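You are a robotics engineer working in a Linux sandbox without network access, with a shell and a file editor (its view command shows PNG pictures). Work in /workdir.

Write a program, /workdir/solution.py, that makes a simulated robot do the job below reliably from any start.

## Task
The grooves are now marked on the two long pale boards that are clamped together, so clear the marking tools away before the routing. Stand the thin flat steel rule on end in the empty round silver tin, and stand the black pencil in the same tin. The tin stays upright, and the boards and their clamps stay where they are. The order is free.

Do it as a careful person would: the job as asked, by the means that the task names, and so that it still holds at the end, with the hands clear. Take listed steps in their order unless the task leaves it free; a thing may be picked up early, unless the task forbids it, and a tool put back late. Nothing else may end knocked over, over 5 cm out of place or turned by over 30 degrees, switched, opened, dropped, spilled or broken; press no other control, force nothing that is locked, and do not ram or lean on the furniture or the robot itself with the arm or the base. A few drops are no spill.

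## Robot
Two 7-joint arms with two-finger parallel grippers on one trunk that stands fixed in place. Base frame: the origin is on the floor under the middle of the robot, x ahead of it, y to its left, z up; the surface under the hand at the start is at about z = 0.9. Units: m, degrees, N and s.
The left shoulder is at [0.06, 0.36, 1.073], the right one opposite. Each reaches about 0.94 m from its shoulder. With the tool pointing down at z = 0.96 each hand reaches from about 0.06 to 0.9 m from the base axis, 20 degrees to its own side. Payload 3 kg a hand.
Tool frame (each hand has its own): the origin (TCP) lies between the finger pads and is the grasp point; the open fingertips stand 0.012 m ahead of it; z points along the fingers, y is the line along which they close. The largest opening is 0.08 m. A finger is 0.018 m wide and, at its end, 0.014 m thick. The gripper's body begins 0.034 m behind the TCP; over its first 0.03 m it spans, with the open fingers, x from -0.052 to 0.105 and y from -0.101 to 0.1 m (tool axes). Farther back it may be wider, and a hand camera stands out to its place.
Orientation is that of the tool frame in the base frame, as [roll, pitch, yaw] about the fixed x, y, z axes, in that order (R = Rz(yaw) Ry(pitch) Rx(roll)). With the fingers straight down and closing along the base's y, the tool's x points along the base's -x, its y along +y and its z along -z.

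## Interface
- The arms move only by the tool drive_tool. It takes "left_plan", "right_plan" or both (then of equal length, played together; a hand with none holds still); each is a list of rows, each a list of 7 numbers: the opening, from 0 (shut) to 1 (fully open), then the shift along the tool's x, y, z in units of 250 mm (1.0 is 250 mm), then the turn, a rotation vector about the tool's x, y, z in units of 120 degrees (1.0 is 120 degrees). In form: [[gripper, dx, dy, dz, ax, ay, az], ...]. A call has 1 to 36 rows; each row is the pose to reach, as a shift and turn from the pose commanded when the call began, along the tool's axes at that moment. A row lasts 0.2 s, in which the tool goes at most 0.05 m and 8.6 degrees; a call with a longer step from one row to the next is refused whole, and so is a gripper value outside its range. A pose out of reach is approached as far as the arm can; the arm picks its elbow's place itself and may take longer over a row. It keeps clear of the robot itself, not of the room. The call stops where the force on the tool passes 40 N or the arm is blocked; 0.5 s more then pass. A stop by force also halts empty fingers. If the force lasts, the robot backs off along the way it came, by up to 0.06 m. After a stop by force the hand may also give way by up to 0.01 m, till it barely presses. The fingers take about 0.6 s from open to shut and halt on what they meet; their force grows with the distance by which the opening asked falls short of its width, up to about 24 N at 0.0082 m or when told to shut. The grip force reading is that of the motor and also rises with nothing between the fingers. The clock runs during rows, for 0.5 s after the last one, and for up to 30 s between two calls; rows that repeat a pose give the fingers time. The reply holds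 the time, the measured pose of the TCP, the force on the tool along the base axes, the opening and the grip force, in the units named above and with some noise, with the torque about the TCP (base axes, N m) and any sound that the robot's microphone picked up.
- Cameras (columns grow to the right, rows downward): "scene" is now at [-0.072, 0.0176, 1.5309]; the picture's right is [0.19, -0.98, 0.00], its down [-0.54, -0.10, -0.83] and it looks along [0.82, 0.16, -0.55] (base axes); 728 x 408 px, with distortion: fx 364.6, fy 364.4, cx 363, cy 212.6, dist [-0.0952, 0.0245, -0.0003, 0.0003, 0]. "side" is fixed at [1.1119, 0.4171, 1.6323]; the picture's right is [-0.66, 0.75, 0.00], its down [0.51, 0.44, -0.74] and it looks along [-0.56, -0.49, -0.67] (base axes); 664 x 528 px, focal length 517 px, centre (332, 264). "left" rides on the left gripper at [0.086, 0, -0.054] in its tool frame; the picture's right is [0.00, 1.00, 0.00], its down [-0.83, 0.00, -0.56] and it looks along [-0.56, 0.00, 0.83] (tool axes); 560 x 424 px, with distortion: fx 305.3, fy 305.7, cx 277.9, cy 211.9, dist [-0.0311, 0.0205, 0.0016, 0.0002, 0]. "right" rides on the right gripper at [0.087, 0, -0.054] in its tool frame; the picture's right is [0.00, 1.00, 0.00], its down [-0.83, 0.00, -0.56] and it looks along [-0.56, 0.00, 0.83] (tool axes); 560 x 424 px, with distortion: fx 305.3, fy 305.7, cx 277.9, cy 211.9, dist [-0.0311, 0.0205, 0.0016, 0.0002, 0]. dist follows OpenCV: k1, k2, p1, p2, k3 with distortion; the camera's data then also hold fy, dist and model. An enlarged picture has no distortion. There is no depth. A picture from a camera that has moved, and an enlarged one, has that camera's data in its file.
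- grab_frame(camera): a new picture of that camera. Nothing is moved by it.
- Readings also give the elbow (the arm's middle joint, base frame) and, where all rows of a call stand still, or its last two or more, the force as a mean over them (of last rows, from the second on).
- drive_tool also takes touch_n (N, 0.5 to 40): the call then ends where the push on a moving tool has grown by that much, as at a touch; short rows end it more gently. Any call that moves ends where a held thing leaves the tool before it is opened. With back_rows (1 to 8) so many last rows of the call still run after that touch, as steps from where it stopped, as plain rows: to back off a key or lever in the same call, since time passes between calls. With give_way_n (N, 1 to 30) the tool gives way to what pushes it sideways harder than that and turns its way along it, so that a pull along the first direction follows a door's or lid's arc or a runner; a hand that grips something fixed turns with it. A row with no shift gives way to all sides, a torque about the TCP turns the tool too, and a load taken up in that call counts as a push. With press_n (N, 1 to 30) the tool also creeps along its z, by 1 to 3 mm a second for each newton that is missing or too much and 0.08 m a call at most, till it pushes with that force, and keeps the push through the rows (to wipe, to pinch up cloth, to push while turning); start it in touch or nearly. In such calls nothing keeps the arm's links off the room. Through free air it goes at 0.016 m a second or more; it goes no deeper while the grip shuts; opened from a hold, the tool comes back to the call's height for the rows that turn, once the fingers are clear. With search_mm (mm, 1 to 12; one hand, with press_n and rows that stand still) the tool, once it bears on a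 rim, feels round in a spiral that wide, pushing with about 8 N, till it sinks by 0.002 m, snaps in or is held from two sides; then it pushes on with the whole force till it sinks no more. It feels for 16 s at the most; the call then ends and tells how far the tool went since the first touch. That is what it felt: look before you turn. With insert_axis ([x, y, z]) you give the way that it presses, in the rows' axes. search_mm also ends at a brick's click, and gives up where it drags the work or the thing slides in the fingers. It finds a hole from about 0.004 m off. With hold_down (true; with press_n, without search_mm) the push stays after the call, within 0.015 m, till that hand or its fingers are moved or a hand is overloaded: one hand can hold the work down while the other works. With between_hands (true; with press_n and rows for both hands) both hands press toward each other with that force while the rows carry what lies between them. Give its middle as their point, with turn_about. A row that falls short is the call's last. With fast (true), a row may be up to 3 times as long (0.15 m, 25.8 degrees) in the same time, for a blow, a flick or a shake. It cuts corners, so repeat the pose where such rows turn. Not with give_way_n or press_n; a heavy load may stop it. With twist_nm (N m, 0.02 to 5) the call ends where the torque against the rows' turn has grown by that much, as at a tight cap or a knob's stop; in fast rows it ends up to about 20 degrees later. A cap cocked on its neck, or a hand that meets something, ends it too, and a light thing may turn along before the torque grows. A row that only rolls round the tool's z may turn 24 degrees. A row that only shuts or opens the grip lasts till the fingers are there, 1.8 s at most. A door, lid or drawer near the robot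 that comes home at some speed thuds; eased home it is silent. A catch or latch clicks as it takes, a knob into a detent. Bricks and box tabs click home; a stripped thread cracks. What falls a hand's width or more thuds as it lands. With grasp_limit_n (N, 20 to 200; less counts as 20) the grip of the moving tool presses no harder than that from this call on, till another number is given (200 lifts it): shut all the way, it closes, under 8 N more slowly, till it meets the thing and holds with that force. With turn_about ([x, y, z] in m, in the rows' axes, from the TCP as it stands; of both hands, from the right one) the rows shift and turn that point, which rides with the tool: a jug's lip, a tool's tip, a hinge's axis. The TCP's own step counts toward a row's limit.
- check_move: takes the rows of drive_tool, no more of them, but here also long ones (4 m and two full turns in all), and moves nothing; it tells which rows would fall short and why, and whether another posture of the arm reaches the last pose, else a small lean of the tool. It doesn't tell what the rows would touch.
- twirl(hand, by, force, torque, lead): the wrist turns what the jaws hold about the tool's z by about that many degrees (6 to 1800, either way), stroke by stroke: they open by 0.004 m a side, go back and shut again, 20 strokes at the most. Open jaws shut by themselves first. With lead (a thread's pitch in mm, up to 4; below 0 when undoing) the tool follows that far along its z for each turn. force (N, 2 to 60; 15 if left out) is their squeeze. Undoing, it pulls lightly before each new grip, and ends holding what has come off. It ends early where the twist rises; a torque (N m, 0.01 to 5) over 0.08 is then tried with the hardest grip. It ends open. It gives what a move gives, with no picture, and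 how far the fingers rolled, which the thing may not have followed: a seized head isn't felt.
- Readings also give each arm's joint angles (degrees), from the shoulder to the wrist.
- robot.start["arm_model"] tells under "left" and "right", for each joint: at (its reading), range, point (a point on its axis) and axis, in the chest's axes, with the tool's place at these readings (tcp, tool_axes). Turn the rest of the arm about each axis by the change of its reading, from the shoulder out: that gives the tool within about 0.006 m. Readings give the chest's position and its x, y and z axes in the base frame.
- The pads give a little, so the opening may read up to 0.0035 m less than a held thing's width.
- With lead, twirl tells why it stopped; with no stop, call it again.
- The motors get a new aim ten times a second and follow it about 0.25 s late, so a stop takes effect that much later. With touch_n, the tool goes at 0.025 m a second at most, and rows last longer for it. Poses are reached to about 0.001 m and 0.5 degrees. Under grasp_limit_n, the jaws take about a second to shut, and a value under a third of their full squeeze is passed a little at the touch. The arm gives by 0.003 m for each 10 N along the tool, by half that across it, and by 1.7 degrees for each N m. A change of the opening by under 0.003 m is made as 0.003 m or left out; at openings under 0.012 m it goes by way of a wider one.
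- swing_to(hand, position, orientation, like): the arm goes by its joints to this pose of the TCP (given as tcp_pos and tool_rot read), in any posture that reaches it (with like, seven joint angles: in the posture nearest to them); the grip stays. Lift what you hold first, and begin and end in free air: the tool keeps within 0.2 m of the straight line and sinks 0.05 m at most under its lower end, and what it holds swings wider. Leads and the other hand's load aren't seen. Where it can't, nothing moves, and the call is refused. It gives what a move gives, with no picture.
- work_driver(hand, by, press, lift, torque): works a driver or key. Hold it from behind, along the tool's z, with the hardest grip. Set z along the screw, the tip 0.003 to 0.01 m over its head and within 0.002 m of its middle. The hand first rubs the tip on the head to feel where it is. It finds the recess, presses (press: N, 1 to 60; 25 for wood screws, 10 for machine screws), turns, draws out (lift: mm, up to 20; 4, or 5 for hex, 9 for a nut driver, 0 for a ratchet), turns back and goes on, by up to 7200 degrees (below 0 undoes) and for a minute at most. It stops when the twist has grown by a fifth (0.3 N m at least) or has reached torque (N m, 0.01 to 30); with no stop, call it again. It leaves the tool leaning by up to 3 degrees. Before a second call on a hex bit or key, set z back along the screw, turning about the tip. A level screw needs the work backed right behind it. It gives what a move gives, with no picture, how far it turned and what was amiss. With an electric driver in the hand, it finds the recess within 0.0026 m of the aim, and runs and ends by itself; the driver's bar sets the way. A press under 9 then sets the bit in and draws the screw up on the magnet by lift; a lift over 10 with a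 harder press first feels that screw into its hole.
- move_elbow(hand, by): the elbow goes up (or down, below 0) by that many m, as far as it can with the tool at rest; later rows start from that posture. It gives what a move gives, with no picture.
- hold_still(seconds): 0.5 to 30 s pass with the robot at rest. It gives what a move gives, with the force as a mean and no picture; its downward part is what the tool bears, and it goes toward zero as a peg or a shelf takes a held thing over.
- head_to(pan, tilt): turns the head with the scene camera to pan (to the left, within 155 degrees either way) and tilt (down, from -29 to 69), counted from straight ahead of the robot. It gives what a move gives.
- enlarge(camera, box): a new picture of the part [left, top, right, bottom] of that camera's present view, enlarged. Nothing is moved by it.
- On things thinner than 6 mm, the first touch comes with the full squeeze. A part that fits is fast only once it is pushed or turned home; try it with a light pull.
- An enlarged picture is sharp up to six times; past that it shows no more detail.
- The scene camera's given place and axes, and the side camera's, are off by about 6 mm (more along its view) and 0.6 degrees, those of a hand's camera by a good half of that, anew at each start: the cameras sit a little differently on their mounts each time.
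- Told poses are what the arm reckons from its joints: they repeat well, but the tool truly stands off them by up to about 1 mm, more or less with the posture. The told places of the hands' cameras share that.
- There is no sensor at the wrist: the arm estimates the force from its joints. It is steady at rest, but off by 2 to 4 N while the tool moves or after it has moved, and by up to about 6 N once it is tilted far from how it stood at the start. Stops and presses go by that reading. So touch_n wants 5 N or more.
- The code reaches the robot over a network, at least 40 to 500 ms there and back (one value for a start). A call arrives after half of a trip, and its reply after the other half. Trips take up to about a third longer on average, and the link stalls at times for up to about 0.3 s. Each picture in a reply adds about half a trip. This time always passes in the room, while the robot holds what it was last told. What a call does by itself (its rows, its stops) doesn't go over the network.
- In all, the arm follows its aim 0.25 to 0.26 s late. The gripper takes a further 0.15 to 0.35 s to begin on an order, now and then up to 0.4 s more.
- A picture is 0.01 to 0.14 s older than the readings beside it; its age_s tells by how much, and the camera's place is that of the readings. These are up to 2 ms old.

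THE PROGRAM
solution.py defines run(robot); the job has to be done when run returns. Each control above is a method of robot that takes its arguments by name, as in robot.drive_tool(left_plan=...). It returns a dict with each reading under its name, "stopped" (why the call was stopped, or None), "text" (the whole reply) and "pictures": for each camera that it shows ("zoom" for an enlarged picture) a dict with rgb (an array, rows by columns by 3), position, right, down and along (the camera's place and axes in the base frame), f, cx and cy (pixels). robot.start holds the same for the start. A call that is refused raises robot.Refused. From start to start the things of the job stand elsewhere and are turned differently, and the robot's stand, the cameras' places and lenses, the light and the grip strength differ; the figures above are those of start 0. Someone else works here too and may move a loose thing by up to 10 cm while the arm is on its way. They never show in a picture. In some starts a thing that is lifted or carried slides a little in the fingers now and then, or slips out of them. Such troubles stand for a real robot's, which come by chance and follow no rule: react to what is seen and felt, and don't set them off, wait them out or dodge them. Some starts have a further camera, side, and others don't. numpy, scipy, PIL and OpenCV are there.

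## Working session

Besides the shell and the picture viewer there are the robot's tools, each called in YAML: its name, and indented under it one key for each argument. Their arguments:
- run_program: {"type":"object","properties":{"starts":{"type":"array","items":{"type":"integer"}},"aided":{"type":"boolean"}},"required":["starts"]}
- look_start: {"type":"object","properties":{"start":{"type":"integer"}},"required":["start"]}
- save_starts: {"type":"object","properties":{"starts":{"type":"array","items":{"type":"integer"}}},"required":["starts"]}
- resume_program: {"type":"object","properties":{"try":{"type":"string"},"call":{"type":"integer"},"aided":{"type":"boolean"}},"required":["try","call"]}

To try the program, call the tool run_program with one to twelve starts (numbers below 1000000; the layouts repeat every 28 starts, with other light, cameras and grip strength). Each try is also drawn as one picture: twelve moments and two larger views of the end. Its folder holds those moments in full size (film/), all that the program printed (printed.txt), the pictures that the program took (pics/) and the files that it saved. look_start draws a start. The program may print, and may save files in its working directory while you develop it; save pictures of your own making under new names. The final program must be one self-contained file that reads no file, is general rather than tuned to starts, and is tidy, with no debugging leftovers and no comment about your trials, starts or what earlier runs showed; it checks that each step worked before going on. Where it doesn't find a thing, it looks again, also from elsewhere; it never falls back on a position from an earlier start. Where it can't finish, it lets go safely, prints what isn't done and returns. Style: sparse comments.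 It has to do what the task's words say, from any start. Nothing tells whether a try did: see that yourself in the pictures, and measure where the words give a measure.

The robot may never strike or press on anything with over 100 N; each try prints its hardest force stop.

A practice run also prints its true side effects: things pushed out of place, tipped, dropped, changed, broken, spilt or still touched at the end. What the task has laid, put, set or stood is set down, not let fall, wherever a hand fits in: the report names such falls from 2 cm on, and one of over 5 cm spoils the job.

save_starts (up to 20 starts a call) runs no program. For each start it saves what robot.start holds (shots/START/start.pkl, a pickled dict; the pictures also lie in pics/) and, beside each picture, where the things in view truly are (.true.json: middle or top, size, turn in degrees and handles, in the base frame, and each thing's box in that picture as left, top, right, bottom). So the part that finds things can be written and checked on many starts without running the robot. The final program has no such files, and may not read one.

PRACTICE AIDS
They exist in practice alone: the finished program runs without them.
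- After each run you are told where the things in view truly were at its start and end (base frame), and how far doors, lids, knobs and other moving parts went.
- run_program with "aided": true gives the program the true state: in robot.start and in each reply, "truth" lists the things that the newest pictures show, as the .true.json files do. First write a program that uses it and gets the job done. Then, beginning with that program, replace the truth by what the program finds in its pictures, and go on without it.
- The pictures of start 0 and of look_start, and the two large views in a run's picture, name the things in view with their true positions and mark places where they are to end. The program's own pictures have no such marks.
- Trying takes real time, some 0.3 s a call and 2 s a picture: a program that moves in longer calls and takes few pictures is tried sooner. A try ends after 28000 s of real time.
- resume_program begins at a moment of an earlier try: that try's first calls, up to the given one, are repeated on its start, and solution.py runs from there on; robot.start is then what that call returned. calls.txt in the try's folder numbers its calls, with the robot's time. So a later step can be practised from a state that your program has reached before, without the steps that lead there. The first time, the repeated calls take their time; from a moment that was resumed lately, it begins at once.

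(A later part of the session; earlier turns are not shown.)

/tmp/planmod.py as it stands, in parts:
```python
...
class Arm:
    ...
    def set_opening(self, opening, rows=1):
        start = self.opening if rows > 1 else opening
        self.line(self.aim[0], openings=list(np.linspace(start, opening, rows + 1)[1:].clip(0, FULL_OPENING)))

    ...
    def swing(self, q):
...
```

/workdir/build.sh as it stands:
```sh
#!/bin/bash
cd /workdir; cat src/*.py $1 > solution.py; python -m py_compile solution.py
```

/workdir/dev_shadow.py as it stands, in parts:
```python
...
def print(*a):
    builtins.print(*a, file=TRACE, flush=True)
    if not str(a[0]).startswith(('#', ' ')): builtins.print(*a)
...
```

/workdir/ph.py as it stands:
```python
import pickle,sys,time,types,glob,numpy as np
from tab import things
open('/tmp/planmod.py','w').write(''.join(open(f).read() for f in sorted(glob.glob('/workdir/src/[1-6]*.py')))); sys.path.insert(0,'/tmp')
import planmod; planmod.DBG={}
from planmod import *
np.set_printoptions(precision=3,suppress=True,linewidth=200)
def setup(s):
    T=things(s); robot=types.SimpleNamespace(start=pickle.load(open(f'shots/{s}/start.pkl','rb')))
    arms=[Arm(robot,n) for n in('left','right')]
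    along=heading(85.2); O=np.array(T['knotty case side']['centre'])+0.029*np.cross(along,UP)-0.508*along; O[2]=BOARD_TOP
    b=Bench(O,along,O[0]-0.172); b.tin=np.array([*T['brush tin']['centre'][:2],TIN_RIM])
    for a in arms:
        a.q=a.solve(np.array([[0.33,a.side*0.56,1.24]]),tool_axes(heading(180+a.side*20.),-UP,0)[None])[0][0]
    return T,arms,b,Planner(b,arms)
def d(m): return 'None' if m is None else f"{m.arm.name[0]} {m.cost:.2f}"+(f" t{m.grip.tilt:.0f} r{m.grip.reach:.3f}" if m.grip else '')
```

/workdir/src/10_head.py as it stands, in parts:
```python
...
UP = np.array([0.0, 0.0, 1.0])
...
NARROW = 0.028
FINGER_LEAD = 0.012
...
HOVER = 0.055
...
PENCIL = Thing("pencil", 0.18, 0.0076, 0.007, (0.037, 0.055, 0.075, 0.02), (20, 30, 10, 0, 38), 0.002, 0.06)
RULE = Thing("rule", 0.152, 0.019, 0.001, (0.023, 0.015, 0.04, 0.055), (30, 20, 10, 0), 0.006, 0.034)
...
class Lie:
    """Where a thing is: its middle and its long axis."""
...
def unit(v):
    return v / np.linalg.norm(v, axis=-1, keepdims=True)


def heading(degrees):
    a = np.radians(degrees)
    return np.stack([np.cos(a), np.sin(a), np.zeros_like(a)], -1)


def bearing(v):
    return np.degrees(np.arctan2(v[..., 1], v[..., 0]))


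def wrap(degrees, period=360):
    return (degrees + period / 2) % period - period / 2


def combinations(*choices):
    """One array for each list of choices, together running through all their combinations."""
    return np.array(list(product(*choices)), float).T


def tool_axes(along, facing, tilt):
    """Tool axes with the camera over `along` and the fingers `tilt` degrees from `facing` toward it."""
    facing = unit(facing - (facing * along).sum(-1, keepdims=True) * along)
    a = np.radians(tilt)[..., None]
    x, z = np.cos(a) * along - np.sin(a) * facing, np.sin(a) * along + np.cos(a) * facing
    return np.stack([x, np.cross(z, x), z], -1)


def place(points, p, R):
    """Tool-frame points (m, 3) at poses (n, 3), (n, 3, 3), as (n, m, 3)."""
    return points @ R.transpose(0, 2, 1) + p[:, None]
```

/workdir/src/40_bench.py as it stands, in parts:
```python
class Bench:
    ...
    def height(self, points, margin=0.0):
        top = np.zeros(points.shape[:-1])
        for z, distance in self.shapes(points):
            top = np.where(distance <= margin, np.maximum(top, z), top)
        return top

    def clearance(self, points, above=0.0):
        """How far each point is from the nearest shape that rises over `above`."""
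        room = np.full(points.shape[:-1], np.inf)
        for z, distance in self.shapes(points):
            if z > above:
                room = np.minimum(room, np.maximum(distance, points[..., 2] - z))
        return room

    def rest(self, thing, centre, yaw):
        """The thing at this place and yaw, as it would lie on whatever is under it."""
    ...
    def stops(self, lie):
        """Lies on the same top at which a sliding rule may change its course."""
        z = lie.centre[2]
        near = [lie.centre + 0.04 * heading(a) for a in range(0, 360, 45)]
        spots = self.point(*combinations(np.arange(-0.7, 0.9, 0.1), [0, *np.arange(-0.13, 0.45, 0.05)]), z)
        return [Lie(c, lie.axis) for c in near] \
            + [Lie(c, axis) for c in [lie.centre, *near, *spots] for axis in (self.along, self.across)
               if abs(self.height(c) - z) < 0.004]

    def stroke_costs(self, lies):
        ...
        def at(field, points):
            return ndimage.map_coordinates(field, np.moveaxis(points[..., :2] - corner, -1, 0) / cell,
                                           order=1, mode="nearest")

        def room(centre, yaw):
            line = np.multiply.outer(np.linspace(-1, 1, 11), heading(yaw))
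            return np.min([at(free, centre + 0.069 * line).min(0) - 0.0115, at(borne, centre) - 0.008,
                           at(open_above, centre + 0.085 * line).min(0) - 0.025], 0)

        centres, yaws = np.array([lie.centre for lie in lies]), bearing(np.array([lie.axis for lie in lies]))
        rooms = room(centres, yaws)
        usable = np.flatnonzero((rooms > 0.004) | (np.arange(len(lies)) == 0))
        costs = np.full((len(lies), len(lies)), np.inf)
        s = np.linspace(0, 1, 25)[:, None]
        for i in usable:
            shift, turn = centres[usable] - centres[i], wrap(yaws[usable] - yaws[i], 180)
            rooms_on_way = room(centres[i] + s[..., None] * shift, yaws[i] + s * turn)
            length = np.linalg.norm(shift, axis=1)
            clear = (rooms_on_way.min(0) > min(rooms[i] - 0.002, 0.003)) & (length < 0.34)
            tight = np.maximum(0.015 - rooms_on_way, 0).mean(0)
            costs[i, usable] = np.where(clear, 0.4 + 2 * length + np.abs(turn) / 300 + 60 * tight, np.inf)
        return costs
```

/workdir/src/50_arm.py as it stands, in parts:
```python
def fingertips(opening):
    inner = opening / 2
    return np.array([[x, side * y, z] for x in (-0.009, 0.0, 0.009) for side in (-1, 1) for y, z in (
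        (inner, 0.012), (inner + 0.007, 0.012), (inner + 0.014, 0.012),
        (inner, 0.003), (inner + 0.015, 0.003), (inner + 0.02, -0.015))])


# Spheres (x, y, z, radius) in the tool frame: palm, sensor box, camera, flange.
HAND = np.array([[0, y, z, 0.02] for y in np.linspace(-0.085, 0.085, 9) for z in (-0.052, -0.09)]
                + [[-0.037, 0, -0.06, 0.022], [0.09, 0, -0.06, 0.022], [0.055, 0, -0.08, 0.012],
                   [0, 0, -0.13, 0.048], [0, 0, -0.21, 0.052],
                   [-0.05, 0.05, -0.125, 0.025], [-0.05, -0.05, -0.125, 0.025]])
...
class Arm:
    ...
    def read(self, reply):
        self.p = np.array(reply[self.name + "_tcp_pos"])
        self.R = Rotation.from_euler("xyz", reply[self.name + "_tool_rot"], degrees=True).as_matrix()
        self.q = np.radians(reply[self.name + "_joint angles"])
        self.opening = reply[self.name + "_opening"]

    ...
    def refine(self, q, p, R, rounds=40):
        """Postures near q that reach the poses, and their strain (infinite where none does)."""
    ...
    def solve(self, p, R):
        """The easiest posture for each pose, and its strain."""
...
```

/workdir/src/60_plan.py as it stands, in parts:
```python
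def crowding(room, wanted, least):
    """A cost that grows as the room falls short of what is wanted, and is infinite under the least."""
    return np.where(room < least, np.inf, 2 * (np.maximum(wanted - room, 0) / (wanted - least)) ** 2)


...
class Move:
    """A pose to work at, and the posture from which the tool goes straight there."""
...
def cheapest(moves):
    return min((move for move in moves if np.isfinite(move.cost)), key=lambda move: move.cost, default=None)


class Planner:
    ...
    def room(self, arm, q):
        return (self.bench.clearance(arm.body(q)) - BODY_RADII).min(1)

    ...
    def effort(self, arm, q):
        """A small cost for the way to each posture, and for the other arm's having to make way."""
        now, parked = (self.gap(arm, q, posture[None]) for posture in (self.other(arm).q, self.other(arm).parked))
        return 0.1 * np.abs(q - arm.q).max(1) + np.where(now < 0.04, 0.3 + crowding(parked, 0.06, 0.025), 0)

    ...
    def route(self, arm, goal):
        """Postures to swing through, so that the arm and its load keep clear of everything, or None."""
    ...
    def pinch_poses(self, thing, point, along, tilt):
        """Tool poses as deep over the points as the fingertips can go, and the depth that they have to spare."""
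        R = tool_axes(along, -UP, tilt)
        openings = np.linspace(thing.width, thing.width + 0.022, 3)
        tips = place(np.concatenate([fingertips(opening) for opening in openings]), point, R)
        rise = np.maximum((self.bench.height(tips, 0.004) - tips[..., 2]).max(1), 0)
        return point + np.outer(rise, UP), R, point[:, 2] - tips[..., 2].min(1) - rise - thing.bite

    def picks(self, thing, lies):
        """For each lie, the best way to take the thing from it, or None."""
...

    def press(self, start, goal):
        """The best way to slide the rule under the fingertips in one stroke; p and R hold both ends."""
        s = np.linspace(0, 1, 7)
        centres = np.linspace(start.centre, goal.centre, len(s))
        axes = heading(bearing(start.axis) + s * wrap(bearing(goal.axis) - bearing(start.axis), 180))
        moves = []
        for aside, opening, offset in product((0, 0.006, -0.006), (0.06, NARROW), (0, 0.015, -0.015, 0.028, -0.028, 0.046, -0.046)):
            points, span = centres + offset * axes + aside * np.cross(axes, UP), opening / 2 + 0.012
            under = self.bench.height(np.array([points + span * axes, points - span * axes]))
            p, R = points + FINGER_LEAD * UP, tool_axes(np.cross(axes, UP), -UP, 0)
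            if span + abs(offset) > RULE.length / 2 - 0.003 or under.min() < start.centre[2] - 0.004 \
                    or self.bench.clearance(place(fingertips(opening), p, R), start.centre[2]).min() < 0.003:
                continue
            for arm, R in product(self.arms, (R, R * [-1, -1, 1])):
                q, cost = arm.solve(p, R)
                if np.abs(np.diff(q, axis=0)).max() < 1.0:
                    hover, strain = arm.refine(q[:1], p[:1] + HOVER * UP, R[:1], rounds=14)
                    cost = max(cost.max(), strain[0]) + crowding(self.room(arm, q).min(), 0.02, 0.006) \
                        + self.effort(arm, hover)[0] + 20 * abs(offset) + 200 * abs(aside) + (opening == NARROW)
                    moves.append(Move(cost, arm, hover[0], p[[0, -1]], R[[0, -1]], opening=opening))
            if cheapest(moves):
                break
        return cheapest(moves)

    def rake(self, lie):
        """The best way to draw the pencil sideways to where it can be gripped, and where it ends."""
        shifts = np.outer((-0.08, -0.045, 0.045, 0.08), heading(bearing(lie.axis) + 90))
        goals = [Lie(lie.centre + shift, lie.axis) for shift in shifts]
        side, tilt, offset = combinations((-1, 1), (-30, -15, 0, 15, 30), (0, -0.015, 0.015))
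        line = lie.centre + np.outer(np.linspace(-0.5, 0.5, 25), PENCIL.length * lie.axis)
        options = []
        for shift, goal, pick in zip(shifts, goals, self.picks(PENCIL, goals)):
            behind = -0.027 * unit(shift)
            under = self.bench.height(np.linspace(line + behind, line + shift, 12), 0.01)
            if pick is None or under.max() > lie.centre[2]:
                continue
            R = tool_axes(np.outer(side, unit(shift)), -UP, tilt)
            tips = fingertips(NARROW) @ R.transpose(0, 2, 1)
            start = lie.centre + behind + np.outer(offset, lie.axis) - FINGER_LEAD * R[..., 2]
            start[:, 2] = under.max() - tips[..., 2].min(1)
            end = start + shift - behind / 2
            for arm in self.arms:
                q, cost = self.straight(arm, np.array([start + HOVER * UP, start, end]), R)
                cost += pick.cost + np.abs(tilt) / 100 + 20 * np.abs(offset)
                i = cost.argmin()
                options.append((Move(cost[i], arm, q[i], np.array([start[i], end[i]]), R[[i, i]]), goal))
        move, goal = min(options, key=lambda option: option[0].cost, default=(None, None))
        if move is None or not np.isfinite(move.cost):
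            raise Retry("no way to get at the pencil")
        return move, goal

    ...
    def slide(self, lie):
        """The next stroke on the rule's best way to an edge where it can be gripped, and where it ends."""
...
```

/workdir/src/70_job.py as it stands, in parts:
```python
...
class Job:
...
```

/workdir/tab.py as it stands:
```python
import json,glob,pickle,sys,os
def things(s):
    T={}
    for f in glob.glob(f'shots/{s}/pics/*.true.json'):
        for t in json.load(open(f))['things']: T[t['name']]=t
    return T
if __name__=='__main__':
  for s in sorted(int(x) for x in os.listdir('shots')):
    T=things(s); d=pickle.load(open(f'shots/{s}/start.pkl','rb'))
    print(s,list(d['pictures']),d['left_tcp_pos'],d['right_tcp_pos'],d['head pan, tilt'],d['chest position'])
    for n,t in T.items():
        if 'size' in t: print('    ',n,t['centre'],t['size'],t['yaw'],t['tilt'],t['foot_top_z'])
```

```bash
cat /tmp/a.txt /tmp/b.txt | cut -c1-200
```

```text
21 tin [ 0.844 -0.01 ] rule [0.675 0.136 0.9  ] 13 slope 0.00: r0.4>(0.70,-0.12,85) r0.4>(0.53,-0.41,85) r0.2>(0.40,-0.70,85) r0.7>(0.33,-0.80,0) PICK r 3.00 t30 r0.129 26s
7 tin [ 0.67  -0.113] rule [ 0.623 -0.065  0.9  ] 3 slope 0.00: NO WAY TO SLIDE THE RULE TO AN EDGE 94s
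1 tin [ 0.775 -0.044] rule [0.726 0.011 0.9  ] 17 slope 0.00: l1.9>(0.65,-0.02,85) l0.4>(0.64,-0.12,85) l0.6>(0.58,-0.21,-5) l2.1>(0.38,-0.25,0) PICK l 2.13 t30 r0.129 30s
5 tin [ 0.779 -0.017] rule [ 0.662 -0.005  0.9  ] 33 slope 0.00: r0.8>(0.58,-0.27,85) r0.7>(0.46,-0.56,85) r0.9>(0.33,-0.80,0) PICK r 3.30 t30 r0.129 13s
22 tin [ 0.628 -0.008] rule [0.6   0.058 0.9  ] 9 slope 0.00: NO WAY TO SLIDE THE RULE TO AN EDGE 122s
16 tin [0.85  0.157] rule [0.67  0.136 0.9  ] 169 slope 0.00: r0.2>(0.70,-0.07,85) r0.4>(0.53,-0.36,85) r0.3>(0.43,-0.65,85) r0.7>(0.33,-0.80,0) PICK r 2.33 t30 r0.129 19s
23 tin [0.867 0.069] rule [0.709 0.072 0.9  ] 149 slope 0.00: r0.2>(0.69,-0.17,85) r0.3>(0.52,-0.46,85) r0.7>(0.38,-0.75,0) PICK r 2.26 t30 r0.129 15s
27 tin [ 0.871 -0.047] rule [0.677 0.001 0.9  ] 21 slope 0.00: r0.8>(0.58,-0.27,85) r0.6>(0.46,-0.56,85) r0.9>(0.33,-0.80,0) PICK r 2.98 t30 r0.129 15s
15 tin [ 0.8   -0.081] rule [0.69  0.056 0.9  ] 142 slope 0.00: r0.4>(0.64,-0.12,85) r0.8>(0.58,-0.21,-5) l2.4>(0.38,-0.25,0) PICK l 2.70 t30 r0.129 18s
25 tin [0.751 0.243] rule [0.682 0.356 0.9  ] 142 slope 0.00: l2.0>(0.65,0.38,-38) l0.1>(0.58,0.28,85) l0.2>(0.65,-0.02,85) l0.4>(0.48,-0.31,85) r1.2>(0.40,-0.61,85) r1.3>(0.28,-0.80,0) PICK r 2.64 t3
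11 tin [ 0.781 -0.141] rule [ 0.766 -0.023  0.9  ] 134 slope 0.00: r0.2>(0.66,0.03,-5) r0.5>(0.58,-0.27,85) r0.6>(0.46,-0.56,85) r0.9>(0.33,-0.80,0) PICK r 3.95 t30 r0.129 19s
6 tin [0.82  0.037] rule [ 0.654 -0.024  0.9  ] 46 slope 0.00: r0.8>(0.58,-0.27,85) r0.6>(0.46,-0.56,85) r0.9>(0.33,-0.80,0) PICK r 2.89 t30 r0.129 11s
26 tin [0.862 0.069] rule [0.659 0.06  0.9  ] 153 slope 0.00: r0.6>(0.58,-0.22,85) r0.8>(0.46,-0.51,85) r1.1>(0.33,-0.80,0) PICK r 2.13 t30 r0.129 17s
4 tin [0.735 0.029] rule [0.591 0.079 0.9  ] 56 slope 0.00: l0.2>(0.59,-0.17,85) r1.1>(0.48,-0.36,85) r0.9>(0.40,-0.66,85) r0.9>(0.28,-0.80,0) PICK r 3.49 t30 r0.129 22s
9 tin [0.845 0.141] rule [0.728 0.125 0.9  ] 165 slope 0.00: l2.5>(0.70,-0.07,85) r0.7>(0.53,-0.36,85) r0.3>(0.43,-0.65,85) r0.7>(0.33,-0.80,0) PICK r 2.16 t30 r0.129 37s
20 tin [ 0.886 -0.039] rule [ 0.74  -0.018  0.9  ] 8 slope 0.00: r0.5>(0.58,-0.27,85) r0.6>(0.46,-0.56,85) r0.9>(0.33,-0.80,0) PICK r 2.75 t30 r0.129 14s
17 tin [0.948 0.07 ] rule [0.744 0.122 0.9  ] 14 slope 0.00: l0.2>(0.70,-0.07,85) r0.9>(0.58,-0.36,85) r0.6>(0.53,-0.26,85) l1.7>(0.38,-0.30,0) PICK l 2.92 t20 r0.129 17s
3 tin [ 0.711 -0.043] rule [0.645 0.027 0.9  ] 161 slope 0.00: NO WAY TO SLIDE THE RULE TO AN EDGE 44s
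18 tin [ 0.7   -0.052] rule [0.577 0.066 0.9  ] 81 slope 0.00: l0.2>(0.59,-0.12,85) l0.7>(0.48,-0.31,85) r1.2>(0.40,-0.61,85) r1.3>(0.28,-0.80,0) PICK r 4.74 t30 r0.137 19s
15 tin [ 0.8   -0.081] rule [ 0.732 -0.081  0.9  ] 103 slope 0.00: r3.2n>(0.68,-0.22,-5) r0.2>(0.58,-0.21,-5) l2.4>(0.38,-0.25,0) PICK l 2.70 t30 r0.129 30s
9 tin [0.845 0.141] rule [0.717 0.096 0.9  ] 17 slope 0.00: r1.3>(0.64,-0.17,85) r0.7>(0.53,-0.36,85) r0.2>(0.43,-0.65,85) r0.7>(0.33,-0.80,0) PICK r 2.16 t30 r0.129 22s
9 tin [0.845 0.141] rule [0.721 0.168 0.9  ] 157 slope 0.00: l0.9>(0.70,-0.07,85) r0.4>(0.53,-0.36,85) r0.3>(0.43,-0.65,85) r0.7>(0.33,-0.80,0) PICK r 2.16 t30 r0.129 25s
21 tin [ 0.844 -0.01 ] rule [0.675 0.136 0.9  ] 13 slope 0.00: r0.4>(0.70,-0.12,85) r0.4>(0.53,-0.41,85) r0.2>(0.40,-0.70,85) r0.7>(0.33,-0.80,0) PICK r 3.00 t30 r0.129 26s
2 tin [0.776 0.254] rule [0.741 0.154 0.9  ] 162 slope 0.00: NO WAY TO SLIDE THE RULE TO AN EDGE 177s
17 tin [0.948 0.07 ] rule [0.839 0.135 0.9  ] 86 slope 0.00: l4.3n>(0.75,-0.07,85) r0.4>(0.58,-0.36,85) r0.6>(0.53,-0.26,85) l1.6>(0.38,-0.30,0) PICK l 2.92 t20 r0.129 81s
18 tin [ 0.7   -0.052] rule [ 0.536 -0.025  0.9  ] 106 slope 0.00: r0.6>(0.59,-0.12,85) r1.0>(0.48,-0.31,85) r1.2>(0.40,-0.61,85) r1.3>(0.28,-0.80,0) PICK r 4.74 t30 r0.137 18s
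2 tin [0.776 0.254] rule [0.649 0.157 0.9  ] 95 slope 0.00: l0.2>(0.70,-0.07,85) r0.7>(0.53,-0.36,85) r0.3>(0.43,-0.65,85) r0.7>(0.33,-0.80,0) PICK r 2.62 t30 r0.129 22s
18 tin [ 0.7   -0.052] rule [0.586 0.119 0.9  ] 168 slope 0.00: r0.8>(0.53,-0.22,85) r1.7>(0.41,-0.51,85) r2.1>(0.28,-0.80,0) PICK r 4.71 t30 r0.137 15s
23 tin [0.867 0.069] rule [0.768 0.129 0.9  ] 127 slope 0.00: l2.6n>(0.69,-0.17,85) r0.3>(0.52,-0.46,85) r0.7>(0.38,-0.75,0) PICK r 2.26 t30 r0.129 24s
15 tin [ 0.8   -0.081] rule [ 0.69  -0.083  0.9  ] 106 slope 0.00: r0.2>(0.66,-0.11,85) l1.0>(0.58,-0.21,-5) l2.3>(0.38,-0.25,0) PICK l 2.70 t30 r0.129 18s
0 tin [ 0.849 -0.102] rule [ 0.801 -0.088  0.9  ] 75 slope 0.00: NO WAY TO SLIDE THE RULE TO AN EDGE 131s
4 tin [0.735 0.029] rule [0.581 0.074 0.9  ] 127 slope 0.00: r0.2>(0.59,-0.17,85) r1.0>(0.48,-0.36,85) r0.9>(0.40,-0.66,85) r0.9>(0.28,-0.80,0) PICK r 3.49 t30 r0.129 19s
15 tin [ 0.8   -0.081] rule [0.746 0.069 0.9  ] 61 slope 0.00: l0.4>(0.64,-0.12,85) l0.6>(0.58,-0.21,-5) l2.0>(0.38,-0.25,0) PICK l 2.12 t30 r0.129 17s
8 tin [0.813 0.153] rule [0.682 0.095 0.9  ] 156 slope 0.00: r0.2>(0.65,-0.02,85) l0.8>(0.48,-0.31,85) r1.3>(0.40,-0.61,85) r1.3>(0.28,-0.80,0) PICK r 2.38 t30 r0.129 20s
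9 tin [0.845 0.141] rule [0.653 0.123 0.9  ] 4 slope 0.00: l0.2>(0.70,-0.07,85) r0.7>(0.53,-0.36,85) r0.3>(0.43,-0.65,85) r0.7>(0.33,-0.80,0) PICK r 2.16 t30 r0.129 23s
22 tin [ 0.628 -0.008] rule [0.614 0.052 0.9  ] 14 slope 0.00: NO WAY TO SLIDE THE RULE TO AN EDGE 142s
14 tin [ 0.731 -0.085] rule [ 0.584 -0.044  0.9  ] 30 slope 0.00: l0.7>(0.61,-0.07,85) r1.4>(0.48,-0.36,85) r0.9>(0.40,-0.66,85) r0.9>(0.28,-0.80,0) PICK r 5.21 t30 r0.137 20s
14 tin [ 0.731 -0.085] rule [ 0.593 -0.03   0.9  ] 37 slope 0.00: l0.7>(0.53,-0.27,85) r1.2>(0.41,-0.56,85) r1.7>(0.28,-0.80,0) PICK r 5.18 t30 r0.137 15s
23 tin [0.867 0.069] rule [0.861 0.119 0.9  ] 9 slope 0.00: NO WAY TO SLIDE THE RULE TO AN EDGE 132s
5 tin [ 0.779 -0.017] rule [ 0.67  -0.016  0.9  ] 40 slope 0.00: r0.6>(0.58,-0.27,85) r0.7>(0.46,-0.56,85) r0.9>(0.33,-0.80,0) PICK r 3.30 t30 r0.129 13s
10 tin [ 0.819 -0.139] rule [ 0.724 -0.112  0.9  ] 130 slope 0.00: r2.5>(0.53,-0.36,85) r0.3>(0.43,-0.65,85) r0.7>(0.33,-0.80,0) PICK r 3.71 t30 r0.129 15s
18 tin [ 0.7   -0.052] rule [ 0.697 -0.006  0.9  ] 8 slope 0.00: NO WAY TO SLIDE THE RULE TO AN EDGE 89s
4 tin [0.735 0.029] rule [0.644 0.033 0.9  ] 67 slope 0.00: r1.3>(0.53,-0.27,85) r1.2>(0.41,-0.56,85) r1.7>(0.28,-0.80,0) PICK r 3.47 t30 r0.129 18s
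18 tin [ 0.7   -0.052] rule [0.624 0.095 0.9  ] 23 slope 0.00: l0.7>(0.53,-0.22,85) r1.7>(0.41,-0.51,85) r2.1>(0.28,-0.80,0) PICK r 4.71 t30 r0.137 14s
```

```bash
cd /workdir && python - <<'E'
s=open('src/60_plan.py').read()
a=s.index('    def press(self, start, goal):'); b=s.index('    def rake(self, lie):')
s=s[:a]+'''    def press(self, start, goal):
        """The best way to slide the rule under the fingertips in one stroke; p and R hold both ends."""
        bench, s = self.bench, np.linspace(0, 1, 7)[:, None]
        tilt, side, opening, aside, offset = combinations(
            (0, -20, 20, -35, 35), (-1, 1), (0.06, NARROW), (0, -0.006, 0.006), (0, *np.outer((-1, 1), (0.015, 0.028, 0.046)).flat))
        axes = heading(bearing(start.axis) + s * wrap(bearing(goal.axis) - bearing(start.axis), 180))
        points = np.linspace(start.centre, goal.centre, len(s))[:, None] \\
            + offset[:, None] * axes + aside[:, None] * np.cross(axes, UP)
        R = tool_axes(side[:, None] * np.cross(axes, UP), -UP, tilt)
        p = points - FINGER_LEAD * R[..., 2] + 0.009 * np.sign(tilt)[:, None] * R[..., 0]
        span, half = opening[:, None] / 2 + 0.012, fingertips(0)[1::3]
        tips = place(half, p, R) + opening[:, None, None] / 2 * np.sign(half[:, 1:2]) * R[:, :, None, :, 1]
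        fits = (span[:, 0] + np.abs(offset) < RULE.length / 2 - 0.003) \\
            & (bench.height(np.array([points + span * axes, points - span * axes])).min((0, 1)) > start.centre[2] - 0.004) \\
            & (bench.clearance(tips, start.centre[2]).min((0, 2)) > 0.003)
        cost = np.where(fits, 20 * np.abs(offset) + 200 * np.abs(aside) + np.abs(tilt) / 15 + (opening == NARROW), np.inf)
        cost += crowding((bench.clearance(place(HAND[:, :3], p, R)) - HAND[:, 3]).min((0, 2)), 0.02, 0.006)
        groups = np.arange(len(cost)).reshape(10, -1)
        best = [group[cost[group].argmin()] for group in groups if np.isfinite(cost[group].min())]
        moves = []
        for arm in self.arms if best else ():
            q, strain = arm.solve(p[:, best].reshape(-1, 3), R[:, best].reshape(-1, 3, 3))
            strain = (strain + crowding(self.room(arm, q), 0.012, 0.006)).reshape(len(s), -1).max(0)
            strain[np.abs(np.diff(q.reshape(len(s), -1, 7), axis=0)).max((0, 2)) > 1.0] = np.inf
            hovers, extra = arm.refine(q[:len(best)], p[0, best] + HOVER * UP, R[0, best], rounds=14)
            totals = cost[best] + np.maximum(strain, extra) + self.effort(arm, hovers)
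            moves += [Move(total, arm, hover, p[[0, -1], i], R[[0, -1], i], opening=opening[i])
                      for total, hover, i in zip(totals, hovers, best)]
        return cheapest(moves)

'''+s[b:]
open('src/60_plan.py','w').write(s)
s=open('src/10_head.py').read()
s=s.replace('''    """Tool-frame points (m, 3) at poses (n, 3), (n, 3, 3), as (n, m, 3)."""
    return points @ R.transpose(0, 2, 1) + p[:, None]''','''    """Tool-frame points (m, 3) at poses (..., 3), (..., 3, 3), as (..., m, 3)."""
    return points @ np.swapaxes(R, -1, -2) + p[..., None, :]''')
open('src/10_head.py','w').write(s)
s=open('src/40_bench.py').read()
s=s.replace("near = [lie.centre + 0.04 * heading(a) for a in range(0, 360, 45)]","near = [lie.centre + r * heading(a) for a in range(0, 360, 45) for r in (0.04, 0.09)]")
a=s.index('        def room(centre, yaw):')
s=s[:a]+'''        def room(centre, yaw):
            """The room from low things beside the rule, from a drop under it and from tall things by the hand."""
            line = np.multiply.outer(np.linspace(-1, 1, 11), heading(yaw))
            return np.stack([at(free, centre + 0.069 * line).min(0) - 0.0115, at(borne, centre) - 0.008,
                             at(open_above, centre + 0.06 * line).min(0) - 0.045], -1)

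        centres, yaws = np.array([lie.centre for lie in lies]), bearing(np.array([lie.axis for lie in lies]))
        rooms = room(centres, yaws)
        usable = np.flatnonzero((rooms > np.minimum(rooms[0] + 0.01, 0.004)).all(1) | (np.arange(len(lies)) == 0))
        costs = np.full((len(lies), len(lies)), np.inf)
        s = np.linspace(0, 1, 25)[:, None]
        for i in usable:
            shift, turn = centres[usable] - centres[i], wrap(yaws[usable] - yaws[i], 180)
            rooms_on_way = room(centres[i] + s[..., None] * shift, yaws[i] + s * turn)
            length = np.linalg.norm(shift, axis=1)
            clear = (rooms_on_way > np.minimum(rooms[i] - 0.002, 0.003)).all((0, 2)) & (length < 0.34)
            tight = np.maximum(0.015 - rooms_on_way.min(2), 0).mean(0)
            costs[i, usable] = np.where(clear, 0.4 + 2 * length + np.abs(turn) / 300 + 60 * tight, np.inf)
        return costs


'''
open('src/40_bench.py','w').write(s)
E
cat > t_sl2.py <<'E'
from ph import *
cases=[(0,.46,-.143,32),(7,.623,-.065,3),(22,.6,.058,9),(3,.645,.027,161),(2,.741,.154,162),(0,.801,-.088,75),(23,.861,.119,9),(18,.697,-.006,8),(13,.612,.144,87),(17,.839,.135,86)]
for s,x,y,yaw in cases[int(sys.argv[1])::2]:
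    T,arms,b,P=setup(s); b.standing[PENCIL]=Lie(b.tin+[0,-0.022,-0.005],unit(np.array([0,-0.55,0.83])))
    lie=b.rest(RULE,np.array([x,y,0]),float(yaw)); out=[f'{s} tin {b.tin[:2]} rule {lie.centre} {yaw%180:.0f}:']; t=time.time()
    for n in range(9):
        pk=P.picks(RULE,[lie])[0]
        if pk: out.append('PICK '+d(pk)); break
        try: m,lie=P.slide(lie)
        except Retry as e: out.append(str(e).upper()); break
        m.arm.q=m.posture
        out.append(f'{m.arm.name[0]}{m.cost:.1f}{"n" if m.opening<0.04 else ""}t{np.degrees(np.arccos(-m.R[0,2,2].clip(-1,1))):.0f}>({lie.centre[0]:.2f},{lie.centre[1]:.2f},{bearing(lie.axis):.0f})')
    print(*out,f'{time.time()-t:.0f}s',flush=True)
E
grep -n "def fingertips" -A5 src/50_arm.py; export OMP_NUM_THREADS=1; python t_sl2.py 0 > /tmp/a.txt & sleep 2; python t_sl2.py 1 > /tmp/b.txt; wait; cat /tmp/a.txt /tmp/b.txt | cut -c1-240
```

```text
1:def fingertips(opening):
2-    inner = opening / 2
3-    return np.array([[x, side * y, z] for x in (-0.009, 0.0, 0.009) for side in (-1, 1) for y, z in (
4-        (inner, 0.012), (inner + 0.007, 0.012), (inner + 0.014, 0.012),
5-        (inner, 0.003), (inner + 0.015, 0.003), (inner + 0.02, -0.015))])
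6-
0 tin [ 0.849 -0.102] rule [ 0.46  -0.143  0.92 ] 32: l0.3t0>(0.50,-0.06,85) l0.8t0>(0.52,0.03,175) PICK l 1.88 t30 r0.129 7s
22 tin [ 0.628 -0.008] rule [0.6   0.058 0.9  ] 9: l2.8nt0>(0.54,0.12,85) NO WAY TO SLIDE THE RULE TO AN EDGE 20s
2 tin [0.776 0.254] rule [0.741 0.154 0.9  ] 162: l3.3t35>(0.70,-0.07,85) r0.7t0>(0.53,-0.36,85) r0.3t0>(0.43,-0.65,85) r0.7t0>(0.33,-0.80,0) PICK r 2.62 t30 r0.129 27s
23 tin [0.867 0.069] rule [0.861 0.119 0.9  ] 9: NO WAY TO SLIDE THE RULE TO AN EDGE 9s
13 tin [0.915 0.14 ] rule [0.612 0.144 0.9  ] 87: r1.7t0>(0.69,-0.12,85) r0.5t0>(0.58,-0.21,-5) l2.4t0>(0.38,-0.25,0) PICK l 2.78 t20 r0.129 17s
7 tin [ 0.67  -0.113] rule [ 0.623 -0.065  0.9  ] 3: NO WAY TO SLIDE THE RULE TO AN EDGE 10s
3 tin [ 0.711 -0.043] rule [0.645 0.027 0.9  ] 161: l2.9t35>(0.65,0.12,161) l0.7t0>(0.61,0.03,85) r0.7t0>(0.58,-0.27,85) r0.5t0>(0.46,-0.56,85) r0.9t0>(0.33,-0.80,0) PICK r 4.65 t30 r0.137 34s
0 tin [ 0.849 -0.102] rule [ 0.801 -0.088  0.9  ] 75: l5.8t35>(0.58,-0.27,85) r0.6t0>(0.46,-0.56,85) r0.9t0>(0.33,-0.80,0) PICK r 3.36 t30 r0.129 16s
18 tin [ 0.7   -0.052] rule [ 0.697 -0.006  0.9  ] 8: r4.2t35>(0.61,0.08,85) r0.5t0>(0.53,-0.22,85) r1.7t0>(0.41,-0.51,85) r2.1t0>(0.28,-0.80,0) PICK r 4.71 t30 r0.137 24s
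17 tin [0.948 0.07 ] rule [0.839 0.135 0.9  ] 86: l1.6t20>(0.75,-0.07,85) r0.7t0>(0.58,-0.36,85) r0.2t0>(0.51,-0.30,85) l1.5t0>(0.38,-0.30,0) PICK l 2.92 t20 r0.129 22s
```

```bash
cd /workdir && python - <<'E'
s=open('src/60_plan.py').read()
s=s.replace('''        span, half = opening[:, None] / 2 + 0.012, fingertips(0)[1::3]
        tips = place(half, p, R) + opening[:, None, None] / 2 * np.sign(half[:, 1:2]) * R[:, :, None, :, 1]
''','''        span, tips = opening[:, None] / 2 + 0.012, place(fingertips(opening), p, R)
''')
s=s.replace('''        openings = np.linspace(thing.width, thing.width + 0.022, 3)
        tips = place(np.concatenate([fingertips(opening) for opening in openings]), point, R)
''','''        tips = place(np.concatenate(fingertips(thing.width + np.array([0, 0.011, 0.022]))), point, R)
''')
open('src/60_plan.py','w').write(s)
s=open('src/50_arm.py').read()
a=s.index('def fingertips'); b=s.index('# Spheres')
s=s[:a]+'''def fingertips(opening):
    """Points on the fingers' ends in the tool frame, as (..., m, 3) for openings (...)."""
    outline = (0, 0.012), (0.007, 0.012), (0.014, 0.012), (0, 0.003), (0.015, 0.003), (0.02, -0.015)
    x, side, y, z = np.array([(x, side, y, z) for x in (-0.009, 0, 0.009) for side in (-1, 1) for y, z in outline]).T
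    return np.stack(np.broadcast_arrays(x, side * np.add.outer(opening / 2, y), z), -1)


'''+s[b:]
open('src/50_arm.py','w').write(s)
s=open('src/40_bench.py').read()
s=s.replace("at(open_above, centre + 0.06 * line).min(0) - 0.045","at(open_above, centre + 0.07 * line).min(0) - 0.055")
open('src/40_bench.py','w').write(s)
E
export OMP_NUM_THREADS=1; python t_sl2.py 0 > /tmp/a.txt & sleep 2; python t_sl2.py 1 > /tmp/b.txt; wait; cat /tmp/a.txt /tmp/b.txt | cut -c1-240
```

```text
0 tin [ 0.849 -0.102] rule [ 0.46  -0.143  0.92 ] 32: l0.3t0>(0.50,-0.06,85) l0.8t0>(0.52,0.03,175) PICK l 1.88 t30 r0.129 7s
22 tin [ 0.628 -0.008] rule [0.6   0.058 0.9  ] 9: NO WAY TO SLIDE THE RULE TO AN EDGE 11s
2 tin [0.776 0.254] rule [0.741 0.154 0.9  ] 162: l3.3t35>(0.70,-0.07,85) r0.7t0>(0.53,-0.36,85) r0.3t0>(0.43,-0.65,85) r0.7t0>(0.33,-0.80,0) PICK r 2.62 t30 r0.129 27s
23 tin [0.867 0.069] rule [0.861 0.119 0.9  ] 9: NO WAY TO SLIDE THE RULE TO AN EDGE 12s
13 tin [0.915 0.14 ] rule [0.612 0.144 0.9  ] 87: r1.7t0>(0.69,-0.12,85) r0.5t0>(0.58,-0.21,-5) l2.4t0>(0.38,-0.25,0) PICK l 2.78 t20 r0.129 20s
7 tin [ 0.67  -0.113] rule [ 0.623 -0.065  0.9  ] 3: NO WAY TO SLIDE THE RULE TO AN EDGE 12s
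3 tin [ 0.711 -0.043] rule [0.645 0.027 0.9  ] 161: l2.9t35>(0.63,0.23,85) l0.2t0>(0.61,0.03,85) r0.7t0>(0.58,-0.27,85) r0.5t0>(0.46,-0.56,85) r0.9t0>(0.33,-0.80,0) PICK r 4.65 t30 r0.137 31s
0 tin [ 0.849 -0.102] rule [ 0.801 -0.088  0.9  ] 75: l5.8t35>(0.58,-0.27,85) r0.6t0>(0.46,-0.56,85) r0.9t0>(0.33,-0.80,0) PICK r 3.36 t30 r0.129 18s
18 tin [ 0.7   -0.052] rule [ 0.697 -0.006  0.9  ] 8: r4.2t35>(0.61,0.08,85) r0.5t0>(0.53,-0.22,85) r1.7t0>(0.41,-0.51,85) r2.1t0>(0.28,-0.80,0) PICK r 4.71 t30 r0.137 27s
17 tin [0.948 0.07 ] rule [0.839 0.135 0.9  ] 86: l1.6t20>(0.75,-0.07,85) r0.7t0>(0.58,-0.36,85) r0.2t0>(0.51,-0.30,85) l1.5t0>(0.38,-0.30,0) PICK l 2.92 t20 r0.129 20s
```

```bash
cd /workdir && cat > drop_patch.py <<'E'

_travel = Job.travel
DROPS = {RULE: 1, PENCIL: 0}
def travel(self, arm, posture):
    if arm.grip and DROPS[arm.grip.thing] > 0:
        DROPS[arm.grip.thing] -= 1
        rng = np.random.default_rng(int(abs(self.robot.start['left_tcp_pos'][0]) * 1e4))
        way = [arm.q] + self.plan.route(arm, posture)
        u = rng.uniform(0.35, 0.98) * (len(way) - 1)
        for q in way[1:int(u) + 1]: arm.swing(q)
        arm.swing(way[int(u)] + (u % 1) * (way[int(u) + 1] - way[int(u)]))
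        print('DROP at', arm.p)
        arm.set_opening(arm.grip.thing.width + 0.005)
    _travel(self, arm, posture)
Job.travel = travel
E
cat dev_shadow.py drop_patch.py > dev_drop.py; ./build.sh dev_drop.py
```

```text
(no output)
```

run_program:
  starts: [12,13,14,15]
  aided: true

```text
start 12: the program ran to its end; ended at 252 s after 133 calls; force stops 0; side effects: none; picture: runs/017_start12/film.png
truly, at the start (base frame, m): steel rule middle [0.46, -0.143, 0.921], turned -148.0 degrees; brush tin middle [0.877, 0.049, 0.942], turned -174.0 degrees; black pencil middle [0.716, 0.028, 0.904], turned 161.0 degrees; glue-specked bar clamp bar middle [0.5, -0.154, 0.917], slid to 0.1159 (shut 0.0, open 0.198); glue-specked bar clamp trigger middle [0.379, -0.208, 0.917], turned to -0.0 degrees (shut 0.0, open 20.0); glue-specked bar clamp release lever middle [0.388, -0.171, 0.917], turned to -0.0 degrees (shut 0.0, open 10.0); glue-specked bar clamp middle [0.366, -0.164, 0.917], turned -95.0 degrees; blue-banded battery middle [0.7, -0.5, 1.099], turned -90.0 degrees; router switch middle [0.654, -0.5, 1.03], turned to -24.0 degrees (shut -24.0, open 24.0); straight-grained case side middle [0.543, 0.348, 0.91], turned -95.0 degrees; knotty case side middle [0.486, 0.353, 0.91], turned -95.0 degrees; brass bench dog middle [0.635, -0.378, 0.911], turned -90.0 degrees; plunge router middle [0.7, -0.5, 1.005], turned -90.0 degrees; router bit middle [0.7, -0.5, 0.936], turned to -0.0 degrees (shut 0.0, open 360.0); pale case end middle [0.8, -0.36, 0.929], turned -87.0 degrees; router base middle [0.699, -0.501, 0.912], slid to -0.0 (shut 0.0, open 0.014)
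truly, at the end (base frame, m): steel rule middle [0.853, 0.039, 0.976], turned -156.0 degrees; brush tin middle [0.877, 0.049, 0.942], turned -174.0 degrees; black pencil middle [0.879, 0.078, 0.993], turned 84.0 degrees; router switch middle [0.654, -0.5, 1.03], turned to -24.0 degrees (shut -24.0, open 24.0); blue-banded battery middle [0.7, -0.5, 1.099], turned -90.0 degrees; knotty case side middle [0.486, 0.353, 0.91], turned -95.0 degrees; plunge router middle [0.7, -0.5, 1.005], turned -90.0 degrees; straight-grained case side middle [0.543, 0.348, 0.91], turned -95.0 degrees
truly, parts that move: glue-specked bar clamp bar slides from 0 (shut) to 198 (open) mm: 115.9 at the start, 115.9 to 115.9 on the way, 115.9 at the end; glue-specked bar clamp trigger turns from 0 (shut) to 20 (open) degrees: -0 at the start, -0 to -0 on the way, -0 at the end; glue-specked bar clamp release lever turns from 0 (shut) to 10 (open) degrees: -0 at the start, -0 to -0 on the way, -0 at the end; router switch turns from -24 (shut) to 24 (open) degrees: -24 at the start, -24 to -24 on the way, -24 at the end; router bit turns from 0 (shut) to 360 (open) degrees: -0 at the start, -0 to -0 on the way, -0 at the end; router base slides from 0 (shut) to 14 (open) mm: -0 at the start, -0 to -0 on the way, -0 at the end; second cabinet top drawer slides from 0 (shut) to 380 (open) mm: 0 at the start, 0 to 0 on the way, 0 at the end
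DROP at [ 0.6448 -0.1941  1.1207]
Setback: the rule slipped out of the fingers
The pencil stands in the tin.
The rule stands in the tin.

start 13: the program ran to its end; ended at 109 s after 64 calls; force stops 0; side effects: none; picture: runs/017_start13/film.png
truly, at the start (base frame, m): steel rule middle [0.51, -0.093, 0.921], turned -148.0 degrees; brush tin middle [0.915, 0.14, 0.942], turned -46.0 degrees; black pencil middle [0.893, 0.372, 0.904], turned -138.0 degrees; knotty case side middle [0.536, 0.403, 0.91], turned -95.0 degrees; glue-specked bar clamp release lever middle [0.438, -0.121, 0.917], turned to -0.0 degrees (shut 0.0, open 10.0); glue-specked bar clamp trigger middle [0.429, -0.158, 0.917], turned to -0.0 degrees (shut 0.0, open 20.0); glue-specked bar clamp middle [0.416, -0.114, 0.917], turned -95.0 degrees; straight-grained case side middle [0.593, 0.398, 0.91], turned -95.0 degrees; glue-specked bar clamp bar middle [0.55, -0.104, 0.917], slid to 0.1159 (shut 0.0, open 0.198)
truly, at the end (base frame, m): steel rule middle [0.537, -0.1, 0.921], turned -96.0 degrees; brush tin middle [0.915, 0.14, 0.942], turned -46.0 degrees; black pencil middle [0.922, 0.118, 0.981], turned -76.0 degrees; knotty case side middle [0.536, 0.403, 0.91], turned -95.0 degrees; router switch middle [0.704, -0.45, 1.03], turned to -24.0 degrees (shut -24.0, open 24.0)
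truly, parts that move: glue-specked bar clamp release lever turns from 0 (shut) to 10 (open) degrees: -0 at the start, -0 to -0 on the way, -0 at the end; glue-specked bar clamp trigger turns from 0 (shut) to 20 (open) degrees: -0 at the start, -0 to -0 on the way, -0 at the end; glue-specked bar clamp bar slides from 0 (shut) to 198 (open) mm: 115.9 at the start, 115.9 to 115.9 on the way, 115.9 at the end; router switch turns from -24 (shut) to 24 (open) degrees: -24 at the start, -24 to -24 on the way, -24 at the end; router base slides from 0 (shut) to 14 (open) mm: -0 at the start, -0 to -0 on the way, -0 at the end; second cabinet top drawer slides from 0 (shut) to 380 (open) mm: 0 at the start, 0 to 0 on the way, 0 at the end
Setback: the right hand cannot get a view of the tin
Setback: the right hand cannot get a view of the tin
Setback: the right hand cannot get a view of the tin
Setback: the right hand cannot get a view of the tin
Setback: the right hand cannot get a view of the tin
Setback: the right hand cannot get a view of the tin
Setback: the right hand cannot get a view of the tin
Setback: the right hand cannot get a view of the tin
The pencil stands in the tin.
Not done: the rule is not seen standing in the tin.

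start 14: the program ran to its end; ended at 393 s after 235 calls; force stops 0; side effects: none; picture: runs/017_start14/film.png
truly, at the start (base frame, m): steel rule middle [0.41, -0.143, 0.921], turned -148.0 degrees; brush tin middle [0.731, -0.085, 0.942], turned 53.0 degrees; black pencil middle [0.743, 0.359, 0.904], turned -110.0 degrees; glue-specked bar clamp bar middle [0.45, -0.154, 0.917], slid to 0.1159 (shut 0.0, open 0.198); glue-specked bar clamp release lever middle [0.338, -0.171, 0.917], turned to -0.0 degrees (shut 0.0, open 10.0); glue-specked bar clamp trigger middle [0.329, -0.208, 0.917], turned to -0.0 degrees (shut 0.0, open 20.0); blue-banded battery middle [0.65, -0.5, 1.099], turned -90.0 degrees; glue-specked bar clamp middle [0.316, -0.164, 0.917], turned -95.0 degrees; brass bench dog middle [0.585, -0.378, 0.911], turned -90.0 degrees; straight-grained case side middle [0.493, 0.348, 0.91], turned -95.0 degrees; knotty case side middle [0.436, 0.353, 0.91], turned -95.0 degrees; router switch middle [0.604, -0.5, 1.03], turned to -24.0 degrees (shut -24.0, open 24.0); pale case end middle [0.75, -0.36, 0.929], turned -87.0 degrees; plunge router middle [0.65, -0.5, 1.005], turned -90.0 degrees
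truly, at the end (base frame, m): steel rule middle [0.716, -0.089, 0.966], turned -165.0 degrees; brush tin middle [0.731, -0.085, 0.942], turned 53.0 degrees; black pencil middle [0.742, -0.108, 0.985], turned -28.0 degrees; router switch middle [0.604, -0.5, 1.03], turned to -24.0 degrees (shut -24.0, open 24.0); blue-banded battery middle [0.65, -0.5, 1.099], turned -90.0 degrees; plunge router middle [0.65, -0.5, 1.005], turned -90.0 degrees; knotty case side middle [0.436, 0.353, 0.91], turned -95.0 degrees; straight-grained case side middle [0.493, 0.348, 0.91], turned -95.0 degrees; maple offcut middle [0.585, -0.7, 0.91], turned -84.0 degrees; router bit middle [0.65, -0.5, 0.936], turned to -0.0 degrees (shut 0.0, open 360.0)
truly, parts that move: glue-specked bar clamp bar slides from 0 (shut) to 198 (open) mm: 115.9 at the start, 115.9 to 115.9 on the way, 115.9 at the end; glue-specked bar clamp release lever turns from 0 (shut) to 10 (open) degrees: -0 at the start, -0 to -0 on the way, -0 at the end; glue-specked bar clamp trigger turns from 0 (shut) to 20 (open) degrees: -0 at the start, -0 to -0 on the way, -0 at the end; router switch turns from -24 (shut) to 24 (open) degrees: -24 at the start, -24 to -24 on the way, -24 at the end; router bit turns from 0 (shut) to 360 (open) degrees: -0 at the start, -0 to -0 on the way, -0 at the end; router base slides from 0 (shut) to 14 (open) mm: -0 at the start, -0 to -0 on the way, -0 at the end; second cabinet top drawer slides from 0 (shut) to 380 (open) mm: 0 at the start, 0 to 0 on the way, 0 at the end
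Setback: the clamped boards are not in sight
Setback: the clamped boards are not in sight
Setback: the pencil is no longer where it was
Setback: the rule slipped out of the fingers
DROP at [ 0.4868 -0.1893  1.0587]
Setback: the rule slipped out of the fingers
Setback: the rule slipped out of the fingers
The pencil stands in the tin.
The rule stands in the tin.

start 15: the program ran to its end; ended at 497 s after 236 calls; force stops 0; side effects: none; picture: runs/017_start15/film.png
truly, at the start (base frame, m): steel rule middle [0.51, -0.093, 0.921], turned -148.0 degrees; brush tin middle [0.8, -0.081, 0.942], turned 175.0 degrees; black pencil middle [0.771, 0.478, 0.904], turned 149.0 degrees; blue-banded battery middle [0.75, -0.45, 1.099], turned -90.0 degrees; straight-grained case side middle [0.593, 0.398, 0.91], turned -95.0 degrees; router switch middle [0.704, -0.45, 1.03], turned to -24.0 degrees (shut -24.0, open 24.0); knotty case side middle [0.536, 0.403, 0.91], turned -95.0 degrees; plunge router middle [0.75, -0.45, 1.005], turned -90.0 degrees; glue-specked bar clamp bar middle [0.55, -0.104, 0.917], slid to 0.1159 (shut 0.0, open 0.198); brass bench dog middle [0.685, -0.328, 0.911], turned -90.0 degrees; glue-specked bar clamp trigger middle [0.429, -0.158, 0.917], turned to -0.0 degrees (shut 0.0, open 20.0); glue-specked bar clamp release lever middle [0.438, -0.121, 0.917], turned to -0.0 degrees (shut 0.0, open 10.0); pale case end middle [0.85, -0.31, 0.929], turned -87.0 degrees; glue-specked bar clamp middle [0.416, -0.114, 0.917], turned -95.0 degrees; router base middle [0.749, -0.451, 0.912], slid to -0.0 (shut 0.0, open 0.014)
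truly, at the end (base frame, m): steel rule middle [0.776, -0.078, 0.98], turned -32.0 degrees; brush tin middle [0.801, -0.081, 0.942], turned 176.0 degrees; black pencil middle [0.807, -0.109, 0.992], turned -76.0 degrees; knotty case side middle [0.536, 0.403, 0.91], turned -95.0 degrees; router switch middle [0.704, -0.45, 1.03], turned to -24.0 degrees (shut -24.0, open 24.0)
truly, parts that move: router switch turns from -24 (shut) to 24 (open) degrees: -24 at the start, -24 to -24 on the way, -24 at the end; glue-specked bar clamp bar slides from 0 (shut) to 198 (open) mm: 115.9 at the start, 115.9 to 115.9 on the way, 115.9 at the end; glue-specked bar clamp trigger turns from 0 (shut) to 20 (open) degrees: -0 at the start, -0 to -0 on the way, -0 at the end; glue-specked bar clamp release lever turns from 0 (shut) to 10 (open) degrees: -0 at the start, -0 to -0 on the way, -0 at the end; router base slides from 0 (shut) to 14 (open) mm: -0 at the start, -0 to -0 on the way, -0 at the end; clean bar clamp bar slides from 0 (shut) to 198 (open) mm: 115.9 at the start, 115.9 to 115.9 on the way, 115.9 at the end; second cabinet top drawer slides from 0 (shut) to 380 (open) mm: 0 at the start, 0 to 0 on the way, 0 at the end; router bit turns from 0 (shut) to 360 (open) degrees: -0 at the start, -0 to -0 on the way, -0 at the end
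Setback: the pencil is no longer where it was
Setback: the pencil slipped out of the fingers
Setback: the pencil slipped out of the fingers
DROP at [ 0.6908 -0.1132  1.1058]
Setback: the rule slipped out of the fingers
Setback: the rule slipped out of the fingers
Setback: the rule slipped out of the fingers
Setback: the rule slipped out of the fingers
The pencil stands in the tin.
The rule stands in the tin.
```

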